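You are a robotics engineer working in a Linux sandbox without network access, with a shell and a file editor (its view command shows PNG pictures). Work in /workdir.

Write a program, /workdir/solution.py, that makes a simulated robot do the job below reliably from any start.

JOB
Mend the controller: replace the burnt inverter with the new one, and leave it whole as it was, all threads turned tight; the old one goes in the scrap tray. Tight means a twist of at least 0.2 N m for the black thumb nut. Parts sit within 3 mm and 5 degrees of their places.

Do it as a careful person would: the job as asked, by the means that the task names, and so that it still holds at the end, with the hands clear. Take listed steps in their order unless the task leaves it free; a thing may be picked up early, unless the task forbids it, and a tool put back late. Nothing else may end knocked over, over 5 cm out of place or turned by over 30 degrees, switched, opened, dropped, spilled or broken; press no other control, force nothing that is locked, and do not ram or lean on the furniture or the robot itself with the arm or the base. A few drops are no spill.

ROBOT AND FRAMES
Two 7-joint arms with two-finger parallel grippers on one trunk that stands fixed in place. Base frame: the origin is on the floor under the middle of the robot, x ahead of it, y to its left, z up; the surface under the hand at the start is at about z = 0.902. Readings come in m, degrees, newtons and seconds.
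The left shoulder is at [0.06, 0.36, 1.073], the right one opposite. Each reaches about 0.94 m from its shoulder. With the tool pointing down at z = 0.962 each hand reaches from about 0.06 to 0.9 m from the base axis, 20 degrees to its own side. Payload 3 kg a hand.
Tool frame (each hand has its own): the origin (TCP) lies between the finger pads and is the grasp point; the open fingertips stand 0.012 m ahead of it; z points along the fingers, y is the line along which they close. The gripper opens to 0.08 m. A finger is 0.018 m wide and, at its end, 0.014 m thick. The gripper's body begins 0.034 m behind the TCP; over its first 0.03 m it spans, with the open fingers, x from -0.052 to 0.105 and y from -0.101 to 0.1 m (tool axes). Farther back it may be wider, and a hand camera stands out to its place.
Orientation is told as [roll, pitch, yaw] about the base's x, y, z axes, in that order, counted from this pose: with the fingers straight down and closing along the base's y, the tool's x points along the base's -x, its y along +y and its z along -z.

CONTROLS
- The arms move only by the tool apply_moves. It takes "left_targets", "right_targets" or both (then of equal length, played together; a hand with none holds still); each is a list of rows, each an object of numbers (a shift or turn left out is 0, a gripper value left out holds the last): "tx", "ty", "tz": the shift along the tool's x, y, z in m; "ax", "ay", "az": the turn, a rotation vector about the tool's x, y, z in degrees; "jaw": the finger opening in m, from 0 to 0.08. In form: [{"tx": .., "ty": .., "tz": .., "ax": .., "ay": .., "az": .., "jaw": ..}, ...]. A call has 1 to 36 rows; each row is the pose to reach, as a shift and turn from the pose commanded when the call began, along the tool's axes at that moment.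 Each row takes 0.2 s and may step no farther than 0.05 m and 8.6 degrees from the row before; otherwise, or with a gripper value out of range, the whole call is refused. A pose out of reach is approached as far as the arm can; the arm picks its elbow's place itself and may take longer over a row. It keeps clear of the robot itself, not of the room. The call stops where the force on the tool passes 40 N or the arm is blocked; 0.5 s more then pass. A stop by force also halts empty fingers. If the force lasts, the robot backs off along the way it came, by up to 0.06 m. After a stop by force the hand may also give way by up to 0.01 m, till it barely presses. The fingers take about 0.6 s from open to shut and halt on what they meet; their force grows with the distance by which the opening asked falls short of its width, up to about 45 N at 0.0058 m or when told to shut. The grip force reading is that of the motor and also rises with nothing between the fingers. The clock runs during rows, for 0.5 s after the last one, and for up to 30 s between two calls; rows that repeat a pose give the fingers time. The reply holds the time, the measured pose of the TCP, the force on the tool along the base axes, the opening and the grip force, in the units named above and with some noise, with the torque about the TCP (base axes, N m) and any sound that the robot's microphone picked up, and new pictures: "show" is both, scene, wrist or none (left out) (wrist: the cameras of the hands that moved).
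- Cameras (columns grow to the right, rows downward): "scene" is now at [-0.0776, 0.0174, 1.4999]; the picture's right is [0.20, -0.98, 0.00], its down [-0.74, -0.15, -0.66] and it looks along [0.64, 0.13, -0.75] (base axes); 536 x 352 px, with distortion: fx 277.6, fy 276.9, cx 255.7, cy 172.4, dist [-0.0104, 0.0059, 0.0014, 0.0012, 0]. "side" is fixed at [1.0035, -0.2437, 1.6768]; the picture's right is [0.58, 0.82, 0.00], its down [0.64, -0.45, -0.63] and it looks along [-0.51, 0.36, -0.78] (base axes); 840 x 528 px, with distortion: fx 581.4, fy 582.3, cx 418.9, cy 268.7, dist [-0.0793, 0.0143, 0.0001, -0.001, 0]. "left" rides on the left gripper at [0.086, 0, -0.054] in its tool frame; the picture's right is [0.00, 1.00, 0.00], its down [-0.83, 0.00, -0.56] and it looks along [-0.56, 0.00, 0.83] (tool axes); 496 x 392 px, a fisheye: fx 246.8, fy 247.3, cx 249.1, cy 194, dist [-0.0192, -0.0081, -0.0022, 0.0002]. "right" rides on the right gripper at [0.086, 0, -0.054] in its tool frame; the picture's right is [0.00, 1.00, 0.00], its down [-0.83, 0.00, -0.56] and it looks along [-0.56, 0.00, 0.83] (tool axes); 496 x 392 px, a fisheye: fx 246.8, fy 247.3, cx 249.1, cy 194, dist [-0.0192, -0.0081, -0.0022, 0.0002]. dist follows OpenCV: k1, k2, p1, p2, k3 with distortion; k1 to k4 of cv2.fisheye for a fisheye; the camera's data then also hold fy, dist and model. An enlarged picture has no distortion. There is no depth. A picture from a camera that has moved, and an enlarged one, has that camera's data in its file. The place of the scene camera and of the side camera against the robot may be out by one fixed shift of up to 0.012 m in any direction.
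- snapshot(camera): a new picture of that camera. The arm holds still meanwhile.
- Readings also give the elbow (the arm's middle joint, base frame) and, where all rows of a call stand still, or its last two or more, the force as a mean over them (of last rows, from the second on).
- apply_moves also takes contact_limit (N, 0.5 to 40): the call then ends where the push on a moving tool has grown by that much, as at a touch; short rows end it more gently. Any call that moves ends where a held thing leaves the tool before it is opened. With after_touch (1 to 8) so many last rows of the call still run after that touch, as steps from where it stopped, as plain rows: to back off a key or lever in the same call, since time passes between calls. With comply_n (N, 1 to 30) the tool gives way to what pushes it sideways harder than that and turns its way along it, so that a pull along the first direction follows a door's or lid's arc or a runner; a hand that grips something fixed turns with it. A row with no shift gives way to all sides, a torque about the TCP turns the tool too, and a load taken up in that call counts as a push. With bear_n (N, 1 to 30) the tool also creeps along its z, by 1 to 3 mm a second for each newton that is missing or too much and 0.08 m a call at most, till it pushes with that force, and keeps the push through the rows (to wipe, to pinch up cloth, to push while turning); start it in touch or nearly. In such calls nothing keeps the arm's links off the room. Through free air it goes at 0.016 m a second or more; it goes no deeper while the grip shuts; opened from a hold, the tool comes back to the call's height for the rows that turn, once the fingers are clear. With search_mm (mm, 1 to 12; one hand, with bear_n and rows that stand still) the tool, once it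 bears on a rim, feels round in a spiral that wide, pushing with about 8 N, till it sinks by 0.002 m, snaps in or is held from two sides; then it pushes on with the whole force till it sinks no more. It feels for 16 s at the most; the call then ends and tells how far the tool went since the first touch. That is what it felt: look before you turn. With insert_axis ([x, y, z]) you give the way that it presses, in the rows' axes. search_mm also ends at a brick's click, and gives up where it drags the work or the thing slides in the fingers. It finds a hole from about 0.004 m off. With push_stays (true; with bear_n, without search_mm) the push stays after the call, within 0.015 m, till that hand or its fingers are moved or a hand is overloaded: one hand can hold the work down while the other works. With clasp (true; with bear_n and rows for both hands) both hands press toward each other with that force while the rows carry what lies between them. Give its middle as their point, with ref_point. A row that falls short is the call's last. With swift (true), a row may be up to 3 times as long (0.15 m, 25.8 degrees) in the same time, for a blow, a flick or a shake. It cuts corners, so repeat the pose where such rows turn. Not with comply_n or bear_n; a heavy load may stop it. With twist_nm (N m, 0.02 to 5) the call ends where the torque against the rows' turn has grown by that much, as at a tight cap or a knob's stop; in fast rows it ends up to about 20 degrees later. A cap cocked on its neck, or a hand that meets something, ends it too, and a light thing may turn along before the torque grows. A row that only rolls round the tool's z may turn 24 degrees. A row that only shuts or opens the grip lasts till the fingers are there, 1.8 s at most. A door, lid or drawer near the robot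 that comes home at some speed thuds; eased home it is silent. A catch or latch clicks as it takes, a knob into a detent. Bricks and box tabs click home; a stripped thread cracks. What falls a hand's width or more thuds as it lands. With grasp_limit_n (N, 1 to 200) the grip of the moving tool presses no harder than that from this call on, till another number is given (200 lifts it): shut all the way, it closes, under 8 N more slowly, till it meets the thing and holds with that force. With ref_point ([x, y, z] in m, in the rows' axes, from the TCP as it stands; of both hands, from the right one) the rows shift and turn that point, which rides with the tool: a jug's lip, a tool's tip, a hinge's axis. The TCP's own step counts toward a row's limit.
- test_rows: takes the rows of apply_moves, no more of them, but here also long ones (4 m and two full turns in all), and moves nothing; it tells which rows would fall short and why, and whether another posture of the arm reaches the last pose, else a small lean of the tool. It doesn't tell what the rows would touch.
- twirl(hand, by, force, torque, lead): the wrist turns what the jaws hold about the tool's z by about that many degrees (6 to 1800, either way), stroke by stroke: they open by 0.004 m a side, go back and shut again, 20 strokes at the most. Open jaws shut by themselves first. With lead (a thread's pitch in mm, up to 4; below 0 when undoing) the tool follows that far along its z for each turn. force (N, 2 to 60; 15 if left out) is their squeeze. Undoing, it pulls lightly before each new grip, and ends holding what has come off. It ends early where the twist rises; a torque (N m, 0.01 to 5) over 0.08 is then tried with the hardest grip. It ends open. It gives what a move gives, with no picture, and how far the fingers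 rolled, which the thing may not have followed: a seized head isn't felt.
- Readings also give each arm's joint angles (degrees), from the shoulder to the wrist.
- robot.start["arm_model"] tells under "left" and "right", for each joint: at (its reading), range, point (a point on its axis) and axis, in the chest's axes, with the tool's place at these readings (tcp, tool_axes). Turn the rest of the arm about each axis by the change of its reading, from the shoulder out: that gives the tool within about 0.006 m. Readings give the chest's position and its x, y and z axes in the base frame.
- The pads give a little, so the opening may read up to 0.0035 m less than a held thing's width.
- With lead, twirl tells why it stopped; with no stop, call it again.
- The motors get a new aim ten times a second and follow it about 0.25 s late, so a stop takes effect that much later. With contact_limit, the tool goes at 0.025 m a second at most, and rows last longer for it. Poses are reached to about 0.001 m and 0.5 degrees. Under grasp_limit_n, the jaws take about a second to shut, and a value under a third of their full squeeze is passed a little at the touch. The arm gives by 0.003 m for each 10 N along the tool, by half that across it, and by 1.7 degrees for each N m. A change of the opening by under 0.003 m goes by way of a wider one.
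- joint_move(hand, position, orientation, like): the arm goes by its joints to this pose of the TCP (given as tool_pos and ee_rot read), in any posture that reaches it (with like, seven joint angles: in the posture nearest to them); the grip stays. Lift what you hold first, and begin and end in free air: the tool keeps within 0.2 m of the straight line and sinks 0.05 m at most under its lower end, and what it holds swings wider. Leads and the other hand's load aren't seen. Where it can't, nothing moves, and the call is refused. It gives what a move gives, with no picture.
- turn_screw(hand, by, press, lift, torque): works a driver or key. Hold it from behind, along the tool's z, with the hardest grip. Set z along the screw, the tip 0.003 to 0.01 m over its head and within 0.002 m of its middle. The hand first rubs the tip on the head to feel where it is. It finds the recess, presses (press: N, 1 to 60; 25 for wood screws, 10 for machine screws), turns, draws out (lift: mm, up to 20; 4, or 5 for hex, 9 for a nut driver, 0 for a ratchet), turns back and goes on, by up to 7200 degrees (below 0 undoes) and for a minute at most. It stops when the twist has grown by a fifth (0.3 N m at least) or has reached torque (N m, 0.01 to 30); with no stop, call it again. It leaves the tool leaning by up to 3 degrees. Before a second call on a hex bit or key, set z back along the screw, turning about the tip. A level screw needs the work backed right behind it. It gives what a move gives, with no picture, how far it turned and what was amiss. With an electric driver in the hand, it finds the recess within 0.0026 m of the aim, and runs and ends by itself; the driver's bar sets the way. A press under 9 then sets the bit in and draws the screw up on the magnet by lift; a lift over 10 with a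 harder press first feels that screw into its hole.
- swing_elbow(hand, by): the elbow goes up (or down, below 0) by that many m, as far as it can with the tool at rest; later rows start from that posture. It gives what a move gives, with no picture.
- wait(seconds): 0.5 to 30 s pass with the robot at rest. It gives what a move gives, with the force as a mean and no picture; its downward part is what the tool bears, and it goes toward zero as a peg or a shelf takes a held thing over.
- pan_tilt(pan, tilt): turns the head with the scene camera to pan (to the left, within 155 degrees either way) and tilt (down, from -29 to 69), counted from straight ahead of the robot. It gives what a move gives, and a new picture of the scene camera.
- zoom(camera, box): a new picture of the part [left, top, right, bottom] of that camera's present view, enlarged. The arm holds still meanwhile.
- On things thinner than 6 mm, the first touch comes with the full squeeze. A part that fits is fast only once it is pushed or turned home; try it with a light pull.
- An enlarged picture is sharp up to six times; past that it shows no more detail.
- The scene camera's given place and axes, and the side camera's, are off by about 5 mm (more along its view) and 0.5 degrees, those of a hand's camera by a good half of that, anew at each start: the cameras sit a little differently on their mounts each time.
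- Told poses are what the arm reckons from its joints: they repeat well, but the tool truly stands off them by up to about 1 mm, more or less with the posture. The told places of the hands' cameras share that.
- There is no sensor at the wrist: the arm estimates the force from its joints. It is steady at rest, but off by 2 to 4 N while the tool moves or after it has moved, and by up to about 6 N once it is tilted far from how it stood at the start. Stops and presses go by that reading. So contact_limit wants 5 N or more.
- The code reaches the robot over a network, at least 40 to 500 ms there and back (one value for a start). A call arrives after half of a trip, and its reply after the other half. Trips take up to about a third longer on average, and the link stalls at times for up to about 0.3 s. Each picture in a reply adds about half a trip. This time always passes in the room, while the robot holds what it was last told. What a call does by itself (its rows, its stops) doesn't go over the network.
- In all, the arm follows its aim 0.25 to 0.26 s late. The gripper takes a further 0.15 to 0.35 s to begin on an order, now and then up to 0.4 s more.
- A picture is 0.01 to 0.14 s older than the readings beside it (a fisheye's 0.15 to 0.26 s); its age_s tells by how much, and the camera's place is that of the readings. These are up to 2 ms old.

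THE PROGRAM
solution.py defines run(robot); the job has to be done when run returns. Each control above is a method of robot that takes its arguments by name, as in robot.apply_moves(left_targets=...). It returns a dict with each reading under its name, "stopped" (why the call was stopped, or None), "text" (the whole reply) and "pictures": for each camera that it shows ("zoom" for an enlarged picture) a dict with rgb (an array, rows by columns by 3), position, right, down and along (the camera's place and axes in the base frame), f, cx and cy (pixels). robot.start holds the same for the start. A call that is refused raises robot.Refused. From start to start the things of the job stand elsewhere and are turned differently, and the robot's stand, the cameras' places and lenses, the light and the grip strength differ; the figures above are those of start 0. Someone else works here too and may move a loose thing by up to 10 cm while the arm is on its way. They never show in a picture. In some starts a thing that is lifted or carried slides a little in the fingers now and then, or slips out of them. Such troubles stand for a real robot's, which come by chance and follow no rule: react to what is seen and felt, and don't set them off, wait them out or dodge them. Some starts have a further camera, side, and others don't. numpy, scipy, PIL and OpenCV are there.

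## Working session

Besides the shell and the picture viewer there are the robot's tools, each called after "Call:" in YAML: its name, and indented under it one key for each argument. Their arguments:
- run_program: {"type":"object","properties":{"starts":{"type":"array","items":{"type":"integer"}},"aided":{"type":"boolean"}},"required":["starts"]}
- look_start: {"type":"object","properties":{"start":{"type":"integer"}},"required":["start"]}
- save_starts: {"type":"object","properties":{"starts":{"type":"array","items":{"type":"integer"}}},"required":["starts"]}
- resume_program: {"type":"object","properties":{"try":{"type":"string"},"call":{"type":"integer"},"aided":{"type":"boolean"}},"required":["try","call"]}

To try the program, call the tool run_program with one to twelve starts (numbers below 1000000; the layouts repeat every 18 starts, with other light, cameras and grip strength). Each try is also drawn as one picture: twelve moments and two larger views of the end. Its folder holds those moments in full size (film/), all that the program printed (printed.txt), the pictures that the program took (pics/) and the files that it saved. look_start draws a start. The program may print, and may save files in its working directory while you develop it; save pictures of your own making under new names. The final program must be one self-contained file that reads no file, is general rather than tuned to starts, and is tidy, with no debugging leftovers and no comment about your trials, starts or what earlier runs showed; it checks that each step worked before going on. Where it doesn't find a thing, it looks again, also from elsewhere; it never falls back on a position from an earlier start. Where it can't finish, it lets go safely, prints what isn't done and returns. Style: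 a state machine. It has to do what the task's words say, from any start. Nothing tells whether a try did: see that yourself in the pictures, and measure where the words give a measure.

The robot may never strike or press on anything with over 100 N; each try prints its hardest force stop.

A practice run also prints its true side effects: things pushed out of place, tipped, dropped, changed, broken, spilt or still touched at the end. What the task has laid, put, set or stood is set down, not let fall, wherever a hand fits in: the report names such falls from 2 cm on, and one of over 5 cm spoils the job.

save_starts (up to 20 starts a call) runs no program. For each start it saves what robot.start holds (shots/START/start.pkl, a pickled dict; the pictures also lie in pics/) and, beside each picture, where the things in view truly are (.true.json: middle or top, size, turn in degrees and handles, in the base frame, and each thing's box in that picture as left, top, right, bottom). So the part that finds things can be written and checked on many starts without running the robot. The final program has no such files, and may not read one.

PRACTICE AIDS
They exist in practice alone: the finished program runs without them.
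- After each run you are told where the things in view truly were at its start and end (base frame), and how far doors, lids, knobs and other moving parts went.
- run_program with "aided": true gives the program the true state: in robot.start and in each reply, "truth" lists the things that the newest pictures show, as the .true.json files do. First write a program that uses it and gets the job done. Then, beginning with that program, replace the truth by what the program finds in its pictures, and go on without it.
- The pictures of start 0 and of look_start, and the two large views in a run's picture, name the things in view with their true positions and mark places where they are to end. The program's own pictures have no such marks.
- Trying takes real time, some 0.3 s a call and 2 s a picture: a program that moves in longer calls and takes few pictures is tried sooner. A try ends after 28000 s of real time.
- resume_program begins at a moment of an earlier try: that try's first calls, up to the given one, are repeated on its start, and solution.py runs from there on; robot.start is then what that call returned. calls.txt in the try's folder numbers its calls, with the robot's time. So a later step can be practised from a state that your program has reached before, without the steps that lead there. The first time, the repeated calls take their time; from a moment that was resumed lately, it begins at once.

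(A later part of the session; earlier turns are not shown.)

```bash
cd /workdir && cat src/c2_bench.py src/d_arm.py
```

```text
# ---------------------------------------------------------------- the bench

class Thing:
    """A thing lies loose or sits in a seat of its carrier. While held or lost, it has no known pose."""

    def __init__(self, name, kind, carrier=None, seat=None):
        self.name, self.kind, self.carrier, self.seat = name, kind, carrier, seat
        self.seated, self.loose_pose, self.last_poses = seat is not None, None, []

    @property
    def known(self):
        return self.carrier.known if self.seated else self.loose_pose is not None

    @property
    def home(self):
        return self.carrier.pose @ self.seat

    @property
    def pose(self):
        if not self.known:
            raise Trouble(f"the {self.name} is not to be seen")
        return self.home if self.seated else self.loose_pose

    @pose.setter
    def pose(self, frame):
        if self.seated:
            self.carrier.pose = frame @ inverse(self.seat)
        else:
            self.loose_pose = frame

    def forget(self):
        if self.known:
            self.last_poses = [self.pose]
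            (self.carrier if self.seated else self).loose_pose = None

    @property
    def at(self):
        return self.pose[:3, 3]

    def resting(self, rest, on, yaw):
        return level(on, yaw) @ self.seat if self.seated else self.kind.resting(rest, on, yaw)

    def unseat(self):
        self.loose_pose, self.seated = self.pose, False


class Bench:
    """What is known of the bench: where the things are, where it is bare, and other clutter."""

    HEIGHT = 0.902
    CELL = 5 * MM

    def __init__(self, things):
        self.things = things
        x, y = np.mgrid[0.35:1.1:self.CELL, -0.6:0.6:self.CELL]
        self.grid = np.dstack([x, y, np.full_like(x, self.HEIGHT)])
        self.bare = self.top = np.zeros(x.shape, bool)
        self.clutter, self.failed_grasps = np.zeros((0, 3)), []

    def solids(self, but=()):
        return [(thing.kind, thing.pose) for thing in self.things if thing.known and thing not in but]

    def look_up(self, layer, points):
        cells = np.rint((points - self.grid[0, 0])[..., :2] / self.CELL).astype(int)
        return layer[tuple(np.moveaxis(np.clip(cells, 0, np.subtract(layer.shape, 1)), -1, 0))]

    def mat_colour(self, view):
        """The commonest colour of the surface under a camera."""
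        under = self.grid[length((self.grid - view.eye - view.frame[:3, 2] * 0.4)[..., :2]) < 0.2]
        colours = sample(view.rgb, view.project(under[view.shows(under, 5 * MM)]))
        tint = np.log(colours[:, 2] + 4) - np.log(colours[:, 0] + 4)
        low, high = np.percentile(tint, (45, 75))
        return np.median(colours[(tint >= low) & (tint <= high)], axis=0)

    def chart(self, views):
        """Maps the bare mat. Clutter is what stands before no mat and is no known thing."""
        shown = [view.shows(self.grid, 4 * MM) for view in views]
        mats = [seen & (sample(cv2.erode(view.colours["mat"], np.ones((3, 3))), view.project(self.grid)) > 0.5)
                for view, seen in zip(views, shown)]
        patches, _ = ndimage.label(ndimage.binary_opening(np.any(mats, axis=0), iterations=2))
        top = np.zeros(patches.shape, np.uint8)
        if patches.any():
            largest = np.argwhere(patches == np.bincount(patches[patches > 0]).argmax())
            cv2.fillConvexPoly(top, cv2.convexHull(np.int32(largest[:, ::-1])), 1)
        self.top = top > 0
        self.bare = self.top & (ndimage.uniform_filter(np.float32(np.any(mats, axis=0)), 3) > 0.7)
        odd = []
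        for view, seen, mat in zip(views, shown, mats):
            cells = seen & ~mat & ndimage.binary_erosion(self.top, iterations=3)
            for kind, frame in self.solids():
                cells[cells] = ~kind.hides(frame, view.eye, self.grid[cells], 10 * MM)
            odd.append(ndimage.binary_opening(cells, np.ones((2, 2))))
        clutter = []
        for rise in np.arange(5, 90, 10) * MM:
            points = self.grid[self.top] + UP * rise
            behind = [view.eye + (points - view.eye) / (1 - rise / (view.eye[2] - self.HEIGHT)) for view in views]
            empty = np.any([self.look_up(*pair) for pair in zip(mats, behind)], axis=0)
            votes, sights = (np.sum([self.look_up(*pair) for pair in zip(layers, behind)], axis=0)
                             for layers in (odd, shown))
            clutter.append(points[~empty & (votes > np.maximum(sights / 2, 1))])
        self.clutter = np.vstack(clutter)

    def relief(self, but=()):
        """The grid's points, raised onto the known things."""
        points = self.grid.copy()
        for kind, frame in self.solids(but):
            skin = place(frame, kind.skin)
            cells = self.look_up(np.arange(self.top.size).reshape(self.top.shape), skin)
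            np.maximum.at(points.reshape(-1, 3)[:, 2], cells, skin[:, 2])
        return points

    def sightings(self, thing, views, count):
        """The likeliest points for a thing to lie on, judged by patches of its colour and size."""
        ground = self.relief(but=[thing])
        points = ground + thing.resting(np.eye(4), 0 * UP, 0)[:3, 3] * 0.7
        size = 0.45 * thing.kind.radius / self.CELL
        votes, sights = 0, 0
        for view in views:
            seen = view.shows(points, 4 * MM) & self.top
            for kind, frame in self.solids(but=[thing]):
                seen[seen] = ~kind.hides(frame, view.eye, points[seen], 0)
            votes, sights = votes + seen * view.coloured(thing.kind.colour, points), sights + seen
        share = votes / np.maximum(sights, 2)
        merit = ndimage.gaussian_filter(share, size) - ndimage.gaussian_filter(share, 2.5 * size)
        peaks = (merit == ndimage.maximum_filter(merit, int(2 * size) + 3)) & (merit > 0.03) & self.top
        return ground[peaks][np.argsort(-merit[peaks])[:count]]

    def admits(self, thing, frame):
        """Whether a thing could be at a pose without being inside another."""
        core = place(frame, 0.7 * thing.kind.skin)
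        return all(np.mean(kind.distance(other, core) < 0) < 0.25 for kind, other in self.solids(but=[thing]))

    def failures_near(self, tool):
        return sum(apart(tool, failed) < 15 * MM and angle_between(tool, failed) < 20 for failed in self.failed_grasps)

    def obstacles(self, but=()):
        return np.vstack([self.clutter, skins(self.solids(but))])

    def free_places(self, thing, rests, arms, near, shun=(), spacing=0.0):
        """Yields, spot by spot and the best first, the poses in which a thing could be set down."""
        free = self.bare & (self.relief(but=[thing])[..., 2] <= self.HEIGHT)
        room, inland = (ndimage.distance_transform_edt(np.pad(layer, 1))[1:-1, 1:-1] * self.CELL
                        for layer in (free, self.top))
        away = np.min([np.ones(room.shape)] + [length((self.grid - point)[..., :2]) for point in shun], axis=0)
        reach = np.min([length((self.grid - arm.shoulder)[..., :2]) for arm in arms], axis=0)
        wants = ((8, 0.055 - room), (4, 0.09 - inland), (5, 0.09 + thing.kind.radius - away), (5, reach - 0.66))
        cost = length((self.grid - near)[..., :2]) + sum(weight * np.maximum(0, lack) for weight, lack in wants)
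        usable = ((reach < 0.8) & (room > 12 * MM + abs(thing.kind.corners).max(axis=0).min()))[::2, ::2]
        turns = [thing.kind.resting(rest, 0 * UP, yaw) for rest in rests for yaw in range(0, 360, 30)]
        outlines = np.array([place(turn, thing.kind.skin[::3]) for turn in turns])
        offered = np.zeros((0, 3))
        for margin, berth in np.array([(22, 50), (12, 55), (12, 0)]) * MM:
            space = np.minimum(room, away - berth)
            for spot in self.grid[::2, ::2][usable][np.argsort(cost[::2, ::2][usable])]:
                gaps = self.look_up(space, outlines + spot).min(axis=1)
                if gaps.max() >= margin and (length(offered - spot) >= spacing).all():
                    offered = np.vstack([offered, spot])
                    yield [shifted(turn, spot) for turn, gap in zip(turns, gaps) if gap >= margin]


# ---------------------------------------------------------------- the arms

FULL_GRIP = 200
PLAY = 13 * MM      # the fingers come and go this much wider than the thing
STILL = np.zeros(6)


def row(step, **jaw):
    return dict(zip(("tx", "ty", "tz", "ax", "ay", "az"), map(float, step)), **jaw)


def rolls(start, end):
    """Angles, a row apart, for a roll about the tool's axis."""
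    return np.linspace(start, end, int(np.ceil(abs(end - start) / 24)) + 1)[1:]


class Link:
    """The robot, with its latest readings."""

    def __init__(self, robot):
        self.robot, self.readings = robot, dict(robot.start)

    def call(self, control, **arguments):
        try:
            reply = getattr(self.robot, control)(**arguments)
        except self.robot.Refused as refusal:
            raise Trouble(f"{control} was refused: {refusal}") from refusal
        self.readings.update(reply)
        return reply


class Arm:
    UPPER, FORE = 0.327, 0.393      # from the elbow to the shoulder and to the wrist
    CRANK = np.radians(12)          # the forearm's axis passes outside the elbow
    STRETCH = 0.705        # shoulder to wrist, with the elbow still a little bent
    WRIST_BACK = 0.207     # the wrist lies this far behind the TCP ...
    WRIST_ASIDE = 0.088    # ... and this far off the tool's axis
    GAP = 0.19             # the least distance between the two arms' skeletons
    ROLL = 150             # usable roll to each side of the last joint's middle
    GIVE = np.array([0.15, 0.15, 0.3]) * MM             # for each newton, along the tool's axes
    FREE_AIR = Bench.HEIGHT + (STUD_TOP + 14) * MM      # hands and loads travel above this

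    def __init__(self, link, name):
        self.link, self.name = link, name
        self.side = 1 if name == "left" else -1
        model, picture = link.readings["arm_model"][name], link.readings["pictures"][name]
        self.shoulder = np.add(link.readings["chest position"], model["point"][0])
        self.roll_middle = np.mean(model["range"][6])
        self.parking = tool_pose((0.48, self.side * 0.36, Bench.HEIGHT + 0.32), -45 * self.side)
        self.lens = View(picture, inverse(self.pose) @ camera_frame(picture))
        self.mount, self.mount_match, self.mat = self.lens.frame, 0.0, None
        self.load = self.load_pose = self.load_width = None

    # readings

    def read(self, what):
        return np.array(self.link.readings[f"{self.name}_{what}"], float)

    @property
    def pose(self):
        turn = Rotation.from_euler("xyz", self.read("ee_rot"), degrees=True)
        return pose(self.read("tool_pos"), turn.as_rotvec(degrees=True)) @ FINGERS_DOWN

    @property
    def width(self):
        return float(self.read("width"))

    def solids(self, tool):
        """The hand and its load with the tool at a pose."""
        load = [(self.load.kind, tool @ self.load_pose)] if self.load else []
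        return [(hand_shape(round(self.width / MM)), tool), *load]

    def force(self):
        """The mean force at rest."""
        self.link.call("wait", seconds=0.8)
        return self.read("wrist_force")

    def twist(self, roll, sink=0.0):
        """Rolls the tool a little and reads the torque about the vertical."""
        self.play([row((0, 0, sink, 0, 0, roll))])
        return self.read("moment")[2]

    # reach

    def hub(self, tool):
        """From the shoulder to where the wrist joins the tool's axis."""
        return tool[:3, 3] - self.WRIST_BACK * tool[:3, 2] - self.shoulder

    def stretch(self, tool):
        hub = self.hub(tool)
        along = hub @ tool[:3, 2]
        return np.hypot(length(hub - along * tool[:3, 2]) - self.WRIST_ASIDE, along)

    def forearm(self, tool):
        """Where the forearm ends and where it points, with the elbow up."""
        hub, axis = self.hub(tool), tool[:3, 2]
        way = unit(hub * (1, 1, 0)) - 0.2 * UP
        for _ in range(2):
            wrist = hub - self.WRIST_ASIDE * unit(way - (way @ axis) * axis)
            span, line = length(wrist), unit(wrist)
            cosine = (span ** 2 + self.FORE ** 2 - self.UPPER ** 2) / (2 * span * self.FORE)
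            bend = self.CRANK + np.arccos(min(1, cosine))
            way = np.cos(bend) * line - np.sin(bend) * unit(UP - line[2] * line)
        return self.shoulder + wrist, way

    def skeleton(self, tool):
        """Points along the middle of the forearm and the wrist."""
        (wrist, way), hub = self.forearm(tool), self.shoulder + self.hub(tool)
        return np.vstack([np.linspace(wrist - self.FORE * way, wrist, 9), np.linspace(wrist, hub, 3),
                          np.linspace(hub - 0.04 * tool[:3, 2], hub + 0.06 * tool[:3, 2], 3)])

    def gap_to(self, other, tool):
        return distance.cdist(self.skeleton(tool), other.skeleton(other.pose)).min()

    def has_room(self, tool, opening, obstacles, beside=()):
        """Whether the hand and the forearm clear the bench, the obstacles, and the other hand's solids."""
        hand, (wrist, way) = hand_shape(round(opening / MM)), self.forearm(tool)
        inward, forearm = self.side * unit(np.cross(tool[:3, 2], way)), pose(wrist)
        forearm[:3, :3] = np.column_stack([way, np.cross(inward, way), inward])
        return (all(shape.bottom(frame) >= Bench.HEIGHT + gap / 3 and shape.clears(frame, obstacles, gap)
                    for shape, frame, gap in ((hand, tool, 3 * MM), (FOREARM, forearm, 12 * MM)))
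                and (not beside or hand.clears(tool, skins(beside), 12 * MM)))

    def roll(self, tool):
        """The tool's roll from the middle of its range, counted like a yaw."""
        return wrap(heading(-self.forearm(tool)[1] @ tool[:3, :3]) - self.side * self.roll_middle)

    def middle_yaw(self, at):
        return heading(at - self.shoulder) + self.side * self.roll_middle

    def viewpoint(self, centre, radius):
        """The easiest pose that has a ball straight ahead of the fingers."""
        tools = [tool_pose(centre, yaw, lean) @ pose((0, 0, -0.11 - radius))
                 for lean in both_ways(0, 15, 30, 45) for yaw in range(0, 360, 30)]
        return min(tools, key=self.strain)

    def raised(self, tool, hang=0.0):
        """The pose straight above, where the hand and a load hanging so far under the TCP are free."""
        hang = max(hang, hand_shape(80).hang(tool))
        return shifted(tool, UP * max(0.0, self.FREE_AIR + hang - tool[2, 3]))

    def strain(self, tool, hang=0.0):
        """How awkward a pose is, together with the lift from it; infinite if it is out of reach."""
        lean = np.degrees(np.arccos(np.clip(-tool[2, 2], -1, 1)))
        if lean > 65 or not 0.33 < (stretch := self.stretch(self.raised(tool, hang))) < self.STRETCH:
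            return np.inf
        roll, straight = abs(self.roll(tool)), self.forearm(tool)[1] @ tool[:3, 2]
        if roll > self.ROLL or straight > 0.93:
            return np.inf
        return lean / 40 + 15 * max(0.0, stretch - 0.65) + 0.6 * (roll / self.ROLL) ** 4 + 2 * max(0.0, straight - 0.7)

    # moves

    def play(self, rows, **options):
        """Plays rows and tells whether they ended at a touch."""
        stopped = self.link.call("apply_moves", **{f"{self.name}_targets": rows}, **options)["stopped"]
        if self.load and self.width < self.load_width - 6 * MM:
            name, self.load = self.load.name, None
            raise Trouble(f"the {name} slipped out of the fingers")
        if stopped and "contact_limit" not in options:
            raise Trouble(stopped)
        return bool(stopped)

    def jaws(self, width, force=FULL_GRIP):
        self.play([row(STILL, jaw=float(min(width, 0.08)))], grasp_limit_n=force)

    def path(self, goals, step):
        """Poses, a row apart, through the goals; the roll goes the way that the joint allows."""
        start = self.pose
        roll = self.side * (self.read("joint angles")[6] - self.roll_middle)
        for goal in goals:
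            (tilt0, yaw0), (tilt1, yaw1) = (tilt_and_yaw(end @ FINGERS_DOWN) for end in (start, goal))
            sweep = self.roll(goal) - roll + heading(self.hub(goal)) - heading(self.hub(start))
            sweep += wrap(yaw1 - yaw0 - sweep)
            if abs(wrap(sweep)) < 20 and apart(start, goal) < 0.03:
                sweep = wrap(sweep)
            else:
                roll = self.roll(goal)
            shift = goal[:3, 3] - start[:3, 3]
            count = int(max(length(shift) / step, np.hypot(sweep, length(tilt1 - tilt0)) / 6.5)) + 1
            for part in np.arange(1, count + 1) / count:
                yield (pose(start[:3, 3] + part * shift, tilt0 + part * (tilt1 - tilt0))
                       @ tool_pose((0, 0, 0), yaw0 + part * sweep))
            start = goal

    def move(self, *goals, step=0.03, touch=None):
        """Moves through the goals. With touch (N), tells whether the tool met something."""
        options = {"contact_limit": touch} if touch else {}
        todo = [*self.path(goals, step), goals[-1], goals[-1]]
        while todo:
            origin, rows = inverse(self.pose), []
            while todo and len(rows) < 36 and angle_between(self.pose, todo[0]) < 175:
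                change = origin @ todo.pop(0)
                rows.append(row([*change[:3, 3], *turn_of(change)]))
            if self.play(rows, **options):
                return True
        return False

    def settle(self, goal, within=0.4 * MM):
        for _ in range(3):
            if length((self.pose - goal)[:3, 3]) > within or angle_between(self.pose, goal) > 0.5:
                self.move(goal)

    def hang(self, tool):
        return tool[2, 3] - self.load.kind.bottom(tool @ self.load_pose) if self.load else 0.0

    def rise(self):
        goal = self.raised(self.pose, self.hang(self.pose))
        if goal[2, 3] - self.pose[2, 3] > 3 * MM:
            self.move(goal, step=0.012)

    def travel(self, tool):
        """Goes through the free air to the pose above this one."""
        self.rise()
        self.lift_elbow()
        goal = self.raised(tool, self.hang(tool))
        way = [self.raised(between, self.hang(between)) for between in self.path([goal], 0.028)]
        self.move(*way)
        if length((self.pose - goal)[:3, 3]) > 6 * MM or angle_between(self.pose, goal) > 4:
            raise Trouble(f"the {self.name} arm falls short of its goal")

    def lower(self, *goals):
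        if self.move(*goals, step=5 * MM, touch=7):
            raise Trouble(f"the {self.name} hand met something on its way down")

    def push_down(self, goal, within, newtons):
        """Pushes the load down to nearly a goal, rubbing it in a small circle where it catches."""
        for radius in (0.7 * MM, 1.3 * MM, None):
            self.move(shifted(goal, -UP * (2 * MM + newtons * self.GIVE[2])), step=1.5 * MM, touch=newtons)
            height = self.pose[2, 3] - goal[2, 3]
            if height < within or not radius:
                return height < within
            circle = around(shifted(goal, UP * (height - 1.5 * MM)), radius)
            self.move(*circle, *circle[1::-1], step=0.5 * MM)

    def press(self, newtons, unloaded):
        """Bears straight down on what the fingers hold; gives the shift that this took."""
        total = np.zeros(3)
        for _ in range(3):
            missing = newtons * UP - (self.force() - unloaded)
            if length(missing) < 3.5 or length(total) > 10 * MM:
                break
            shift = -self.GIVE * (missing @ self.pose[:3, :3])
            self.play([row([*shift * part, 0, 0, 0]) for part in (0.33, 0.67, 1)])
            total += self.pose[:3, :3] @ shift
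        return total

    def ease_off(self, shift):
        self.play([row([*-shift @ self.pose[:3, :3] * part, 0, 0, 0]) for part in (0.5, 1)])

    def seize(self, thing, grip):
        self.jaws(0)
        if abs(self.width + MM - grip.width) > 3 * MM:
            raise Trouble(f"the fingers did not close on the {thing.name}")
        self.load, self.load_pose, self.load_width = thing, inverse(grip.frame), self.width
        thing.unseat()
        thing.forget()

    def let_go(self, jostle=False):
        """Opens a little and draws the fingers out. Jostled between them first, a load drops off a ledge."""
        if self.load:
            self.load.pose, self.load = self.pose @ self.load_pose, None
        width = self.width
        if jostle:
            self.jaws(width + 4 * MM)
            self.play([row((0, 5 * MM * np.sin(phase), 0, 0, 0, 0)) for phase in np.linspace(0, 2 * np.pi, 25)])
        self.jaws(width + PLAY)
        back = self.pose @ pose((0, 0, -20 * MM))
        self.move(back, self.raised(back), step=0.012)

    def lift_elbow(self):
        """Long rolls make the elbow sink to the side; the plans count on it being up."""
        sideways = unit(np.cross(self.forearm(self.pose)[0] - self.shoulder, UP))
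        if abs((self.read("elbow") - self.shoulder) @ sideways) > 0.06:
            with contextlib.suppress(Trouble):
                self.link.call("swing_elbow", hand=self.name, by=0.2)

    def park(self):
        """Goes out of the other arm's way."""
        if apart(self.pose, self.parking) > 0.01:
            self.rise()
            self.move(self.parking, step=0.045)

    # the hand's camera

    def snapshot(self):
        picture = self.link.call("snapshot", camera=self.name)["pictures"][self.name]
        return View(picture, self.pose @ self.mount, self.solids(self.pose), self.mat)

    def enlarged(self, centre, radius):
        """An enlarged picture of a ball given in tool axes, or None if it is out of the picture."""
        pixel, size = self.lens.project(centre), self.lens.size
        if not self.lens.shows(centre):
            return None
        half = np.clip(self.lens.focal[0] * radius / length(centre - self.lens.eye), 35, 150)
        pixel = np.clip(pixel, half, size - half)
        box = [int(side) for side in (*pixel - half, *pixel + half)]
        return self.link.call("zoom", camera=self.name, box=box)["pictures"]["zoom"]

    def zoom(self, centre, radius, blockers):
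        """A list with an enlarged view of a ball, empty if that is out of the picture."""
        picture = self.enlarged(place(inverse(self.pose), centre), radius)
        blockers = self.solids(self.pose) + blockers
        return [View(picture, self.pose @ self.mount, blockers, self.mat)] if picture else []

    def calibrate(self):
        """Finds how the camera sits on the hand from where it sees the open fingertips."""
        if self.mount_match > 0.65:
            return
        tips = [np.array([0, side * (self.width / 2 + 7 * MM), 0]) for side in (1, -1)]
        views = [View(self.enlarged(tip, 20 * MM), self.lens.frame) for tip in tips]
        error, match = fit_edges(finger_shape(self.width), np.eye(4), views, (2.8, 2.8, 2.8, 0.12, 0.12, 0.12))
        if match > self.mount_match:
            self.mount, self.mount_match = inverse(error) @ self.lens.frame, match

    def measure_load(self, least_likeness):
        """Finds how the load sits in the fingers now; tells whether it was seen that well."""
        kind = self.load.kind
        picture = self.enlarged(np.array([max(0.0, kind.radius - 0.05), 0, 9 * MM]), kind.radius + 8 * MM)
        views = [View(picture, self.mount, self.solids(np.eye(4))[:1], self.mat)]
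        swing = np.degrees(MM / kind.radius)
        spread = (2, 0.4, 2, 0.5, 1.5 * swing, 8 if kind is NUT else 0.5)
        small = ((0, 0, 0), (0, 5, 0), (4, 2, 0), (-4, 2, 0), (0, 2, 5), (0, 2, -5))
        large = itertools.product(both_ways(0, 5, 10), (0, 5, 10, 15), both_ways(0, 7))
        frame, alike = self.load_pose, 0.0
        for slides in (small, large):
            guesses = [pose((x * MM, 0, z * MM), (0, turn * swing, 0)) @ self.load_pose for x, z, turn in slides]
            if alike < PLAIN and (fit := best_fit(kind, guesses, views, spread))[1] > 1.15 * alike:
                frame, alike = fit
        if alike >= least_likeness:
            self.load_pose = frame
        return alike >= least_likeness
```

```bash
cd /workdir && cat src/e_work.py
```

```text
# ---------------------------------------------------------------- finding and moving things

Plan = collections.namedtuple("Plan", "cost arm grip goal")


def opening_for(grip):
    return min(0.08, grip.width + PLAY)


def joined(starts, ends):
    """The easiest of the end plans whose arm and grip a start plan shares, or None."""
    costs = {(plan.arm, id(plan.grip)): plan.cost for plan in starts}
    plans = [plan._replace(cost=plan.cost + costs[key]) for plan in ends if (key := (plan.arm, id(plan.grip))) in costs]
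    return min(plans, key=lambda plan: plan.cost, default=None)


class Planner:
    """Chooses the arm and the grip with which one thing gets from pose to pose."""

    def __init__(self, bench, thing, choices):
        self.bench, self.thing, self.choices = bench, thing, list(choices)
        self.obstacles = bench.obstacles(but=[thing])

    def strain(self, arm, grip, frame):
        tool = frame @ grip.frame
        return arm.strain(tool, tool[2, 3] - self.thing.kind.bottom(frame)) + 2 * self.bench.failures_near(tool)

    def has_room(self, plan):
        return plan.arm.has_room(plan.goal @ plan.grip.frame, opening_for(plan.grip), self.obstacles)

    def holds(self, frame, arriving=False):
        """The ways to take the thing from a pose, or to leave it there, the easiest first."""
        plans = [Plan(grip.cost + self.strain(arm, grip, goal), arm, grip, goal) for arm, grip in self.choices
                 if (goal := frame @ grip.askew if arriving else frame)[2, :3] @ grip.frame[:3, 2] < -0.4]
        return sorted((plan for plan in plans if plan.cost < np.inf and self.has_room(plan)),
                      key=lambda plan: plan.cost)

    def carry(self, holds, goals):
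        """The easiest of the holds that also works at one of the goals, or None."""
        plans = [Plan(cost + self.strain(arm, grip, goal) + angle_between(start, goal) / 300, arm, grip, goal)
                 for cost, arm, grip, start in holds for goal in goals]
        plans = sorted((plan for plan in plans if plan.cost < np.inf), key=lambda plan: plan.cost)
        return next(filter(self.has_room, plans), None)

    def detour(self, holds, goals):
        """A plan that sets the thing down on the shortest way to a grip that suits a goal, or None."""
        kind, near = self.thing.kind, np.array([0.6, self.thing.at[1] / 2, 0])
        last_holds = [plan for goal in goals[:4] for plan in self.holds(goal)]
        for rests, regrips in ((kind.rests[:1], 1), (kind.rests, 3)):
            places = self.bench.free_places(self.thing, rests, {plan.arm for plan in holds}, near, spacing=0.06)
            stops = [stop for poses in itertools.islice(places, 6) for stop in poses]
            holds_at = functools.cache(lambda index, arriving: self.holds(stops[index], arriving))
            onward = last_holds
            for _ in range(regrips):
                onward = [plan._replace(cost=plan.cost + way_on.cost) for index in range(len(stops))
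                          if (way_on := joined(holds_at(index, False), onward)) for plan in holds_at(index, True)]
                if plan := joined(holds, onward):
                    return plan
        return self.aside(holds, kind.rests, near)

    def aside(self, holds, rests, near, shun=()):
        """A plan that sets the thing down on a bare spot, or None."""
        holds = [plan for plan in holds if any((rest @ plan.grip.frame)[2, 2] < -0.45 for rest in rests)][:24]
        places = self.bench.free_places(self.thing, rests, {plan.arm for plan in holds}, near, shun)
        return next(filter(None, (self.carry(holds, poses) for poses in places)), None) if holds else None


class Worker:
    """Looks for things, takes them and sets them down."""

    LOOKOUTS = [((0.76, 0.21, 0.30), -125, 15), ((0.56, 0.26, 0.32), -80, 10),      # for the left hand
                ((0.70, 0.17, 0.22), -90, 5), ((0.58, 0.20, 0.22), -10, 25), ((0.80, 0.20, 0.22), -170, 30)]

    def __init__(self, robot, things):
        link = Link(robot)
        self.arms = [Arm(link, "left"), Arm(link, "right")]
        self.bench = Bench(things)
        self.lettering = None

    def other(self, arm):
        return self.arms[arm is self.arms[0]]

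    def handiest(self, at):
        return min(self.arms, key=lambda arm: length(at - arm.shoulder))

    def survey(self, needed, also=()):
        """Charts the bench from above, and finds the things anew, from more places if need be."""
        views, missing = [], [*needed, *also]
        for lookouts in (self.LOOKOUTS[:2], self.LOOKOUTS[2:]):
            if set(missing) & set(needed):
                views += [self.look_down(arm, *lookout) for lookout in lookouts for arm in self.arms]
                missing = [thing for thing in missing if not self.confirm(thing)]
                self.bench.chart(views)
                missing = [thing for thing in missing if not self.find(thing, views)]
                for arm in self.arms:
                    arm.park()
        self.bench.chart(views)

    def look_down(self, arm, at, yaw, lean):
        if arm.width < 0.075:
            arm.jaws(0.08)
        arm.travel(tool_pose(np.multiply(at, (1, arm.side, 1)) + UP * Bench.HEIGHT, arm.side * yaw, lean))
        arm.calibrate()
        view = arm.snapshot()
        arm.mat = view.mat = self.bench.mat_colour(view)
        return view

    def confirm(self, thing):
        """Looks whether a thing is where it was last known, or back on its seat."""
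        thing.forget()
        may_be_home = thing.seat is not None and thing.carrier.known
        for guess in thing.last_poses + ([thing.home] if may_be_home else []):
            if self.refit(thing, guess, self.inspect(thing, guess[:3, 3]), 5):
                return True
        return False

    def find(self, thing, views):
        """Looks for a thing all over the bench. Its ends look alike, so the lesser turn is assumed."""
        best, most = None, DOUBTFUL
        for spot in self.bench.sightings(thing, views, 8):
            close = self.inspect(thing, thing.resting(np.eye(4), spot, 0)[:3, 3])
            for rest in thing.kind.rests:
                guesses = [thing.resting(rest, spot, yaw) for yaw in range(0, 180, 20)]
                frame, alike = self.fit(thing, guesses, close, 8)
                if alike > most:
                    best, most = frame, alike
            if most > PLAIN:
                break
        if best is not None:
            last = thing.last_poses[0] if thing.last_poses else best
            thing.pose = min(best, best @ HALF_TURN, key=functools.partial(angle_between, last))
        return best is not None

    def inspect(self, thing, centre):
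        """Close views of a spot where a thing may be; none if no arm gets there."""
        arm = self.handiest(centre)
        tool = arm.viewpoint(centre, thing.kind.radius)
        if arm.strain(tool) == np.inf:
            return []
        self.other(arm).park()
        return self.close_views(arm, tool, centre, thing.kind.radius + 25 * MM, [thing])

    def fit(self, thing, guesses, views, doubt):
        """The thing's best pose within some mm of a guess, and its likeness. A loose part may lean."""
        kind = thing.kind
        swing = np.degrees(MM / kind.radius)
        frame, alike = best_fit(kind, guesses, views, (doubt, doubt, 2, 0, 0, min(12, doubt * swing)))
        dice = np.random.default_rng(0)
        while kind.grips and not thing.seated:
            scatter = [0.08 * kind.radius] * 3 + [8 + 6 * swing] * 2 + [swing]
            changes = dice.normal(0, scatter, (30 if 0.1 < alike < PLAIN else 0, 6))
            tilted, more_alike = best_fit(kind, [nudged(frame, change) for change in (STILL, *changes)], views,
                                          (3, 3, 5, 3 + 2 * swing, 3 + 2 * swing, 2 * swing))
            if more_alike <= 1.2 * alike:
                break
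            frame, alike = tilted, more_alike
        sunk = max(0.0, Bench.HEIGHT - 1.5 * MM + kind.hang(frame) - frame[2, 3])
        return shifted(frame, UP * sunk), alike * (1 - sunk / (7 * MM)) * self.bench.admits(thing, frame)

    def refit(self, thing, guess, views, doubt):
        """Takes the thing's pose from the views and gives its likeness, or 0 if it is not near the guess."""
        frame, alike = self.fit(thing, around(guess, 2.5 * doubt * MM), views, doubt)
        if alike < thing.kind.likeness:
            return 0.0
        thing.pose = frame
        return alike

    def close_views(self, arm, tool, centre, radius, but):
        """Views of a ball from two places; the hand ends above the given pose."""
        hover = arm.raised(tool, arm.hang(tool) + 10 * MM)
        other = self.other(arm)
        asides = [shifted(hover, level((0, 0, 0), way)[:3, :3] @ (0.07, 0, 0.02)) for way in range(0, 360, 30)]
        asides.sort(key=lambda aside: length(((aside @ arm.mount)[:3, 3] - centre)[:2]))
        asides = (aside for aside in asides
                  if arm.strain(aside) < np.inf and arm.gap_to(other, aside) > Arm.GAP + 0.02
                  and arm.has_room(aside, arm.width, self.bench.obstacles(), other.solids(other.pose)))
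        views = []
        for stop in (*itertools.islice(asides, 1), hover):
            arm.travel(stop)
            views += arm.zoom(centre, radius, self.bench.solids(but))
        return views

    def locate(self, arm, thing, tool):
        """Measures a thing's pose closely, twice if in doubt; the hand ends above the given pose."""
        for _ in range(2):
            views = self.close_views(arm, tool, thing.at, thing.kind.radius + 10 * MM, [thing])
            alike = self.refit(thing, thing.pose, views, 3)
            if not alike:
                raise Trouble(f"the {thing.name} is not where it was")
            if alike > PLAIN:
                break
        if thing.kind is MODULE and not thing.seated and thing.pose[2, 2] > 0.7:
            if not reads_same_way(label_patch(views[0], thing.pose), self.lettering):
                thing.pose = thing.pose @ HALF_TURN
        return views

    def reach_round(self, arm, tool, opening):
        """Brings the open fingers from above to a grasp pose."""
        if abs(arm.width - opening) > 3 * MM:
            arm.jaws(opening)
        before = tool @ pose((0, 0, -20 * MM))
        arm.travel(before)
        arm.lower(before, tool)
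        arm.settle(tool)

    def grasp(self, arm, thing, grip):
        tool = thing.pose @ grip.frame
        try:
            self.reach_round(arm, tool, opening_for(grip))
            arm.seize(thing, grip)
        except Trouble:
            self.bench.failed_grasps.append(tool)
            raise

    def plan_take(self, thing, arms, goals, shun):
        """A plan for one of these arms, and whether it leads straight to a goal."""
        planner = Planner(self.bench, thing, itertools.product(self.arms, thing.kind.grips))
        holds = [plan for plan in planner.holds(thing.pose) if plan.arm in arms]
        plan = planner.carry(holds, goals) if goals else planner.aside(holds, thing.kind.rests[:1], thing.at, shun)
        return (plan, True) if plan else (planner.detour(holds, goals) if holds else None, False)

    def take(self, thing, goals=(), shun=()):
        """Grips a thing in a way that suits one of the goals, or a bare spot; gives the arm and the goal.

        Where no grip suits both ends, the thing is set down and gripped anew on the way.
        """
        for _ in range(8):
            plan, _ = self.plan_take(thing, self.arms, goals, shun)
            if not plan:
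                self.make_room(thing)
                continue
            arm = plan.arm
            self.other(arm).park()
            self.locate(arm, thing, thing.pose @ plan.grip.frame)
            plan, direct = self.plan_take(thing, [arm], goals, shun)
            if plan:
                self.grasp(arm, thing, plan.grip)
                if direct:
                    return arm, plan.goal
                self.set_down(arm, plan.goal)
                thing.pose = plan.goal @ inverse(plan.grip.askew)
        raise Trouble(f"the {thing.name} cannot be gripped as it must be")

    def make_room(self, thing):
        """The chart makes clutter taller than it is, so a hand that finds no room may feel its way lower."""
        near = length((self.bench.clutter - thing.at)[:, :2]) < 0.15
        self.bench.clutter[near, 2] -= 6 * MM

    def set_down(self, arm, goal):
        arm.travel(goal @ inverse(arm.load_pose))
        arm.measure_load(arm.load.kind.likeness)
        tool = goal @ inverse(arm.load_pose)
        arm.lower(shifted(tool, UP * 7 * MM))
        arm.move(shifted(tool, -UP * 4 * MM), step=MM, touch=5)
        arm.let_go()

    def move_aside(self, thing, shun):
        arm, goal = self.take(thing, shun=shun)
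        self.set_down(arm, goal)
        self.locate(arm, thing, arm.pose)

    def put_aside(self, arm, shun=()):
        """Sets the load down on a bare spot, upright if the grip allows."""
        thing, frame = arm.load, arm.pose @ arm.load_pose
        holds = [Plan(0, arm, Grip(inverse(arm.load_pose), arm.width), frame)]
        planner = Planner(self.bench, thing, [])
        near = frame[:3, 3] + 0.15 * (arm.shoulder - frame[:3, 3])
        plan = (planner.aside(holds, thing.kind.rests[:1], near, shun)
                or planner.aside(holds, thing.kind.rests, near, shun))
        if not plan:
            raise Trouble(f"there is no room to set the {thing.name} down")
        self.set_down(arm, plan.goal)
        self.locate(arm, thing, arm.pose)
```

```bash
cd /workdir && sed -n 1,270p src/f_job.py
```

```text
# ---------------------------------------------------------------- the job

class State(enum.Enum):
    FIND = "find the things"
    DRAW_NEAR = "bring the controller within reach"
    NUTS_OFF = "take the nuts off"
    COVER_OFF = "take the cover off"
    PULL = "pull the burnt inverter"
    SCRAP = "put the burnt inverter in the scrap tray"
    PLUG = "plug the new inverter in"
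    COVER_ON = "put the cover on"
    NUTS_ON = "do the nuts up tight"
    PUT_BACK = "leave the controller in its place"
    RECOVER = "clear the hands and look again"
    DONE = "done"


class Job(Worker):
    """The state machine. Each state does what is still to do of its step, and checks the outcome."""

    PITCH = 1.25 * MM
    STROKE = 240           # a multiple of the 30 degrees between a nut's corners, which the pads' grooves take
    THREAD = 9 * MM        # a nut that has risen this far is free
    NUT_OPENING, STUD_OPENING = 0.036, 0.028
    LIGHT_GRIP = 14        # lets a nut follow its thread between the pads
    TIGHT, TIGHT_ENOUGH = 0.45, 0.3        # N m; well over what is asked, as the reading is coarse
    PLUG_PUSH = 24
    TRIES = 7

    def __init__(self, robot):
        self.base = Thing("controller", BASE)
        self.cover = Thing("cover", COVER, self.base, pose(UP * 51 * MM))
        self.nuts = [Thing("thumb nut", NUT, self.base, pose(np.array([end * STUD_X, 0, 85]) * MM))
                     for end in (1, -1)]
        self.burnt = Thing("burnt inverter", BURNT, self.base)
        self.sound = Thing("sound inverter", MODULE, self.base)
        self.spare = Thing("new inverter", MODULE, self.base)
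        self.tray, self.holder = Thing("scrap tray", TRAY), Thing("spares holder", HOLDER)
        super().__init__(robot, [self.base, self.cover, *self.nuts, self.burnt, self.sound, self.spare,
                                 self.tray, self.holder])
        self.first_pose, self.drawn_by, self.scrapped = None, np.zeros(3), False
        self.machine = {State.FIND: (self.find_things, State.DRAW_NEAR),
                        State.DRAW_NEAR: (self.draw_near, State.NUTS_OFF),
                        State.NUTS_OFF: (self.remove_nuts, State.COVER_OFF),
                        State.COVER_OFF: (self.remove_cover, State.PULL),
                        State.PULL: (self.pull_burnt, State.SCRAP),
                        State.SCRAP: (self.scrap_burnt, State.PLUG),
                        State.PLUG: (self.fit_spare, State.COVER_ON),
                        State.COVER_ON: (self.fit_cover, State.NUTS_ON),
                        State.NUTS_ON: (self.fit_nuts, State.PUT_BACK),
                        State.PUT_BACK: (self.put_back, State.DONE),
                        State.RECOVER: (self.recover, None)}

    def run(self):
        """Trouble in a step leads to RECOVER, and from there back to that step."""
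        state = step = State.FIND
        troubles = collections.Counter()
        while state is not State.DONE and troubles[step] < self.TRIES:
            action, following = self.machine[state]
            try:
                action()
                state = step = following or step
            except Trouble as trouble:
                print(f"{state.value}: {trouble}")
                troubles[step] += 1
                state = State.RECOVER
        with contextlib.suppress(Trouble):
            self.clear_hands()
        self.report(step)

    def report(self, step):
        undone = []
        while step is not State.DONE:
            undone.append(step.value)
            _, step = self.machine[step]
        print("Not done: " + "; ".join(undone) if undone else "The controller is mended.")

    def clear_hands(self):
        for arm in sorted(self.arms, key=lambda arm: arm.load is not None):
            if arm.load:
                with contextlib.suppress(Trouble):
                    self.put_aside(arm)
            if arm.load:
                arm.move(shifted(arm.pose, UP * (Bench.HEIGHT - arm.pose[2, 3])), step=4 * MM, touch=6)
            if apart(arm.pose, arm.parking) > 0.01:
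                arm.let_go()
                arm.park()

    def look_round(self):
        needed = [self.cover] + [self.base] * (not self.cover.seated)
        needed += [part for part in (self.spare, *self.nuts) if not part.seated]
        scrap = [self.tray] + [self.burnt] * (self.burnt.seat is not None and not self.burnt.seated)
        if self.scrapped:
            self.survey(needed, also=[self.tray, self.holder])
        else:
            self.survey(needed + scrap, also=[self.holder])

    def work_spots(self):
        """Where the hands will need room."""
        return [self.spare.at, *place(self.base.pose, [(0.1, 0, 0), (-0.1, 0, 0)])]

    def lay_aside(self, thing):
        """Sees to it that a thing lies on the bench; the cover also has to be clear of the controller."""
        high = thing.kind.bottom(thing.pose) > Bench.HEIGHT + 20 * MM
        near = not BASE.clears(self.base.pose, place(thing.pose, thing.kind.skin), 5 * MM)
        if high or (near and thing is self.cover):
            self.move_aside(thing, self.work_spots())

    def is_home(self, thing, aside, above, turned):
        turn = min(angle_between(thing.pose @ flip, thing.home) for flip in (np.eye(4), HALF_TURN))
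        return apart(thing.pose, thing.home) < aside and thing.at[2] - thing.home[2, 3] < above and turn < turned

    def in_socket(self, module):
        return self.is_home(module, 8 * MM, 10 * MM, 15)

    def sits_right(self, part):
        return self.is_home(part, 3 * MM, *((1.6 * MM, 2) if part is self.cover else (3 * MM, 5)))

    # the states

    def find_things(self):
        if not self.base.known:
            self.look_round()
        missing = [thing.name for thing in (self.base, self.spare, self.tray) if not thing.known]
        if missing:
            raise Trouble("not to be seen: " + ", ".join(missing))
        self.first_pose = self.base.pose

    def draw_near(self):
        if not self.in_reach(self.base.pose, 6 * MM):
            goal = next((goal for goal in self.controller_places() if self.in_reach(goal, 12 * MM)), None)
            if goal is None:
                raise Trouble("the controller is out of reach")
            self.shift_controller(goal)

    def remove_nuts(self):
        shun = self.work_spots()
        if plan := self.plan_take(self.cover, self.arms, (), shun)[0]:       # the best spot is kept for the cover
            shun.extend(place(plan.goal, [(x, 0, 0) for x in both_ways(0, 0.055)]))
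        for nut in self.nuts:
            if self.on_stud(nut):
                self.put_aside(self.unscrew(nut), shun)
        for nut in self.nuts:
            self.lay_aside(nut)

    def remove_cover(self):
        self.lay_aside(self.cover)

    def pull_burnt(self):
        if self.burnt.seat is None:
            self.tell_modules()
        if not self.in_socket(self.burnt):
            return
        self.burnt.seated = True
        plan = self.plan_pull(self.bench, self.burnt)
        if not plan:
            raise Trouble("the two hands find no room at the controller")
        puller, grip, hold = plan
        helper = self.other(puller)
        puller.park()
        self.locate(helper, self.base, self.base.pose @ hold)
        self.reach_round(helper, self.base.pose @ hold, self.STUD_OPENING)
        unloaded = helper.force()
        helper.jaws(0)
        if not 3 * MM < helper.width < 11 * MM:
            raise Trouble("the fingers did not close on the stud")
        pressed = helper.press(22, unloaded)
        away = 0.07 * (unit(self.burnt.at - helper.pose[:3, 3]) + unit(puller.shoulder - self.burnt.at))
        puller.travel(shifted(self.burnt.pose @ grip.frame, away))
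        self.locate(puller, self.base, self.burnt.pose @ grip.frame)
        self.grasp(puller, self.burnt, grip)
        puller.move(shifted(puller.pose, UP * 18 * MM), step=1.5 * MM)
        helper.ease_off(pressed)
        helper.jaws(self.STUD_OPENING)
        helper.move(helper.pose @ pose((0, 0, -0.06)))
        helper.park()

    def scrap_burnt(self):
        if not any(arm.load for arm in self.arms) and self.in_tray(self.burnt):
            self.scrapped = True
            return
        arm = next((arm for arm in self.arms if arm.load), None) or self.take(self.burnt, self.tray_places())[0]
        if not self.plan_scrap(arm):
            self.put_aside(arm, self.work_spots())
            arm = self.take(self.burnt, self.tray_places())[0]
        self.locate(arm, self.tray, self.plan_scrap(arm, must=True).goal @ inverse(arm.load_pose))
        self.set_down(arm, self.plan_scrap(arm, must=True).goal)
        self.locate(arm, self.tray, arm.pose)
        self.locate(arm, self.burnt, arm.pose)
        self.scrapped = self.in_tray(self.burnt)
        if not self.scrapped:
            raise Trouble("the burnt inverter is not in the tray")

    def fit_spare(self):
        if self.in_socket(self.spare):
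            arm, _ = self.take(self.spare, [self.spare.pose])
            arm.move(shifted(arm.pose, -UP * 18 * MM), step=1.5 * MM, touch=self.PLUG_PUSH)
        else:
            arm, _ = self.take(self.spare, [self.spare.home])
            self.plug_in(arm)
        arm.let_go()
        self.check_home(arm, self.spare)

    def fit_cover(self):
        if not self.sits_right(self.cover):
            arm, _ = self.take(self.cover, [self.cover.home])
            self.locate(arm, self.base, self.cover.home @ inverse(arm.load_pose))
            self.slip_on(arm, self.cover.home, above=25 * MM, within=7 * MM)
            arm.let_go(jostle=True)
            self.check_home(arm, self.cover)
        self.cover.seated = True

    def fit_nuts(self):
        for nut in self.nuts:
            if not self.on_stud(nut):
                self.start_nut(nut)
            if not nut.seated:
                self.screw_down(nut)

    def put_back(self):
        if length(self.drawn_by) > 0.03 or angle_between(self.base.pose, self.first_pose) > 20:
            self.shift_controller(pose(self.base.at - self.drawn_by, turn_of(self.first_pose)))

    def recover(self):
        self.clear_hands()
        self.look_round()
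        if self.first_pose is not None and apart(self.base.pose, shifted(self.first_pose, self.drawn_by)) > 0.02:
            self.draw_near()

    # the controller as a whole

    def in_reach(self, frame, margin):
        """Whether the arms could do their work with the controller there, or a little farther off."""
        base = Thing("controller", BASE)
        base.pose = shifted(frame, (margin, 0, 0))
        modules = [Thing("inverter", BURNT, base, seat) for seat in SOCKETS]
        studs = place(base.pose, np.array([(STUD_X, 0, 125), (-STUD_X, 0, 125)]) * MM)
        return (all(self.handiest(stud).stretch(tool_pose(stud, 0)) < Arm.STRETCH for stud in studs)
                and all(self.plan_pull(Bench([base, *modules]), module) for module in modules))

    def controller_places(self):
        """Yields free places for the controller, the nearest first."""
        aboard = [self.base] + [thing for thing in self.bench.things if thing.seated]
        aboard += [nut for nut in self.nuts if nut.known and self.on_stud(nut)]
        obstacles = self.bench.obstacles(but=aboard)
        for span, way in itertools.product(np.arange(10, 101, 5) * MM, both_ways(*range(0, 181, 30))):
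            goal = shifted(self.base.pose, -span * level((0, 0, 0), way)[:3, 0])
            on_bench = self.bench.look_up(self.bench.top, place(goal, 1.2 * BASE.corners)).all()
            if on_bench and BASE.clears(goal, obstacles, 8 * MM):
                yield goal

    def can_grip(self, thing, other, frame):
        """Whether a hand could get at a thing if another were at a pose."""
        actual, other.pose = other.pose, frame
        holds = Planner(self.bench, thing, itertools.product(self.arms, thing.kind.grips)).holds(thing.pose)
        other.pose = actual
        return bool(holds)

    def make_room(self, thing):
        """Moves the loose cover or the controller away from a thing, if that lets a hand get at it."""
        cover_loose = thing is not self.cover and not self.cover.seated
        if cover_loose and self.can_grip(thing, self.cover, shifted(self.cover.pose, -UP)):
            self.move_aside(self.cover, [thing.at])
            return
        for goal in self.controller_places():
            short_of_it = shifted(goal, 8 * MM * unit(self.base.at - goal[:3, 3]))
            if all(self.can_grip(thing, self.base, end) for end in (short_of_it, goal)) and self.in_reach(goal, 6 * MM):
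                self.shift_controller(goal)
                return
        super().make_room(thing)
```

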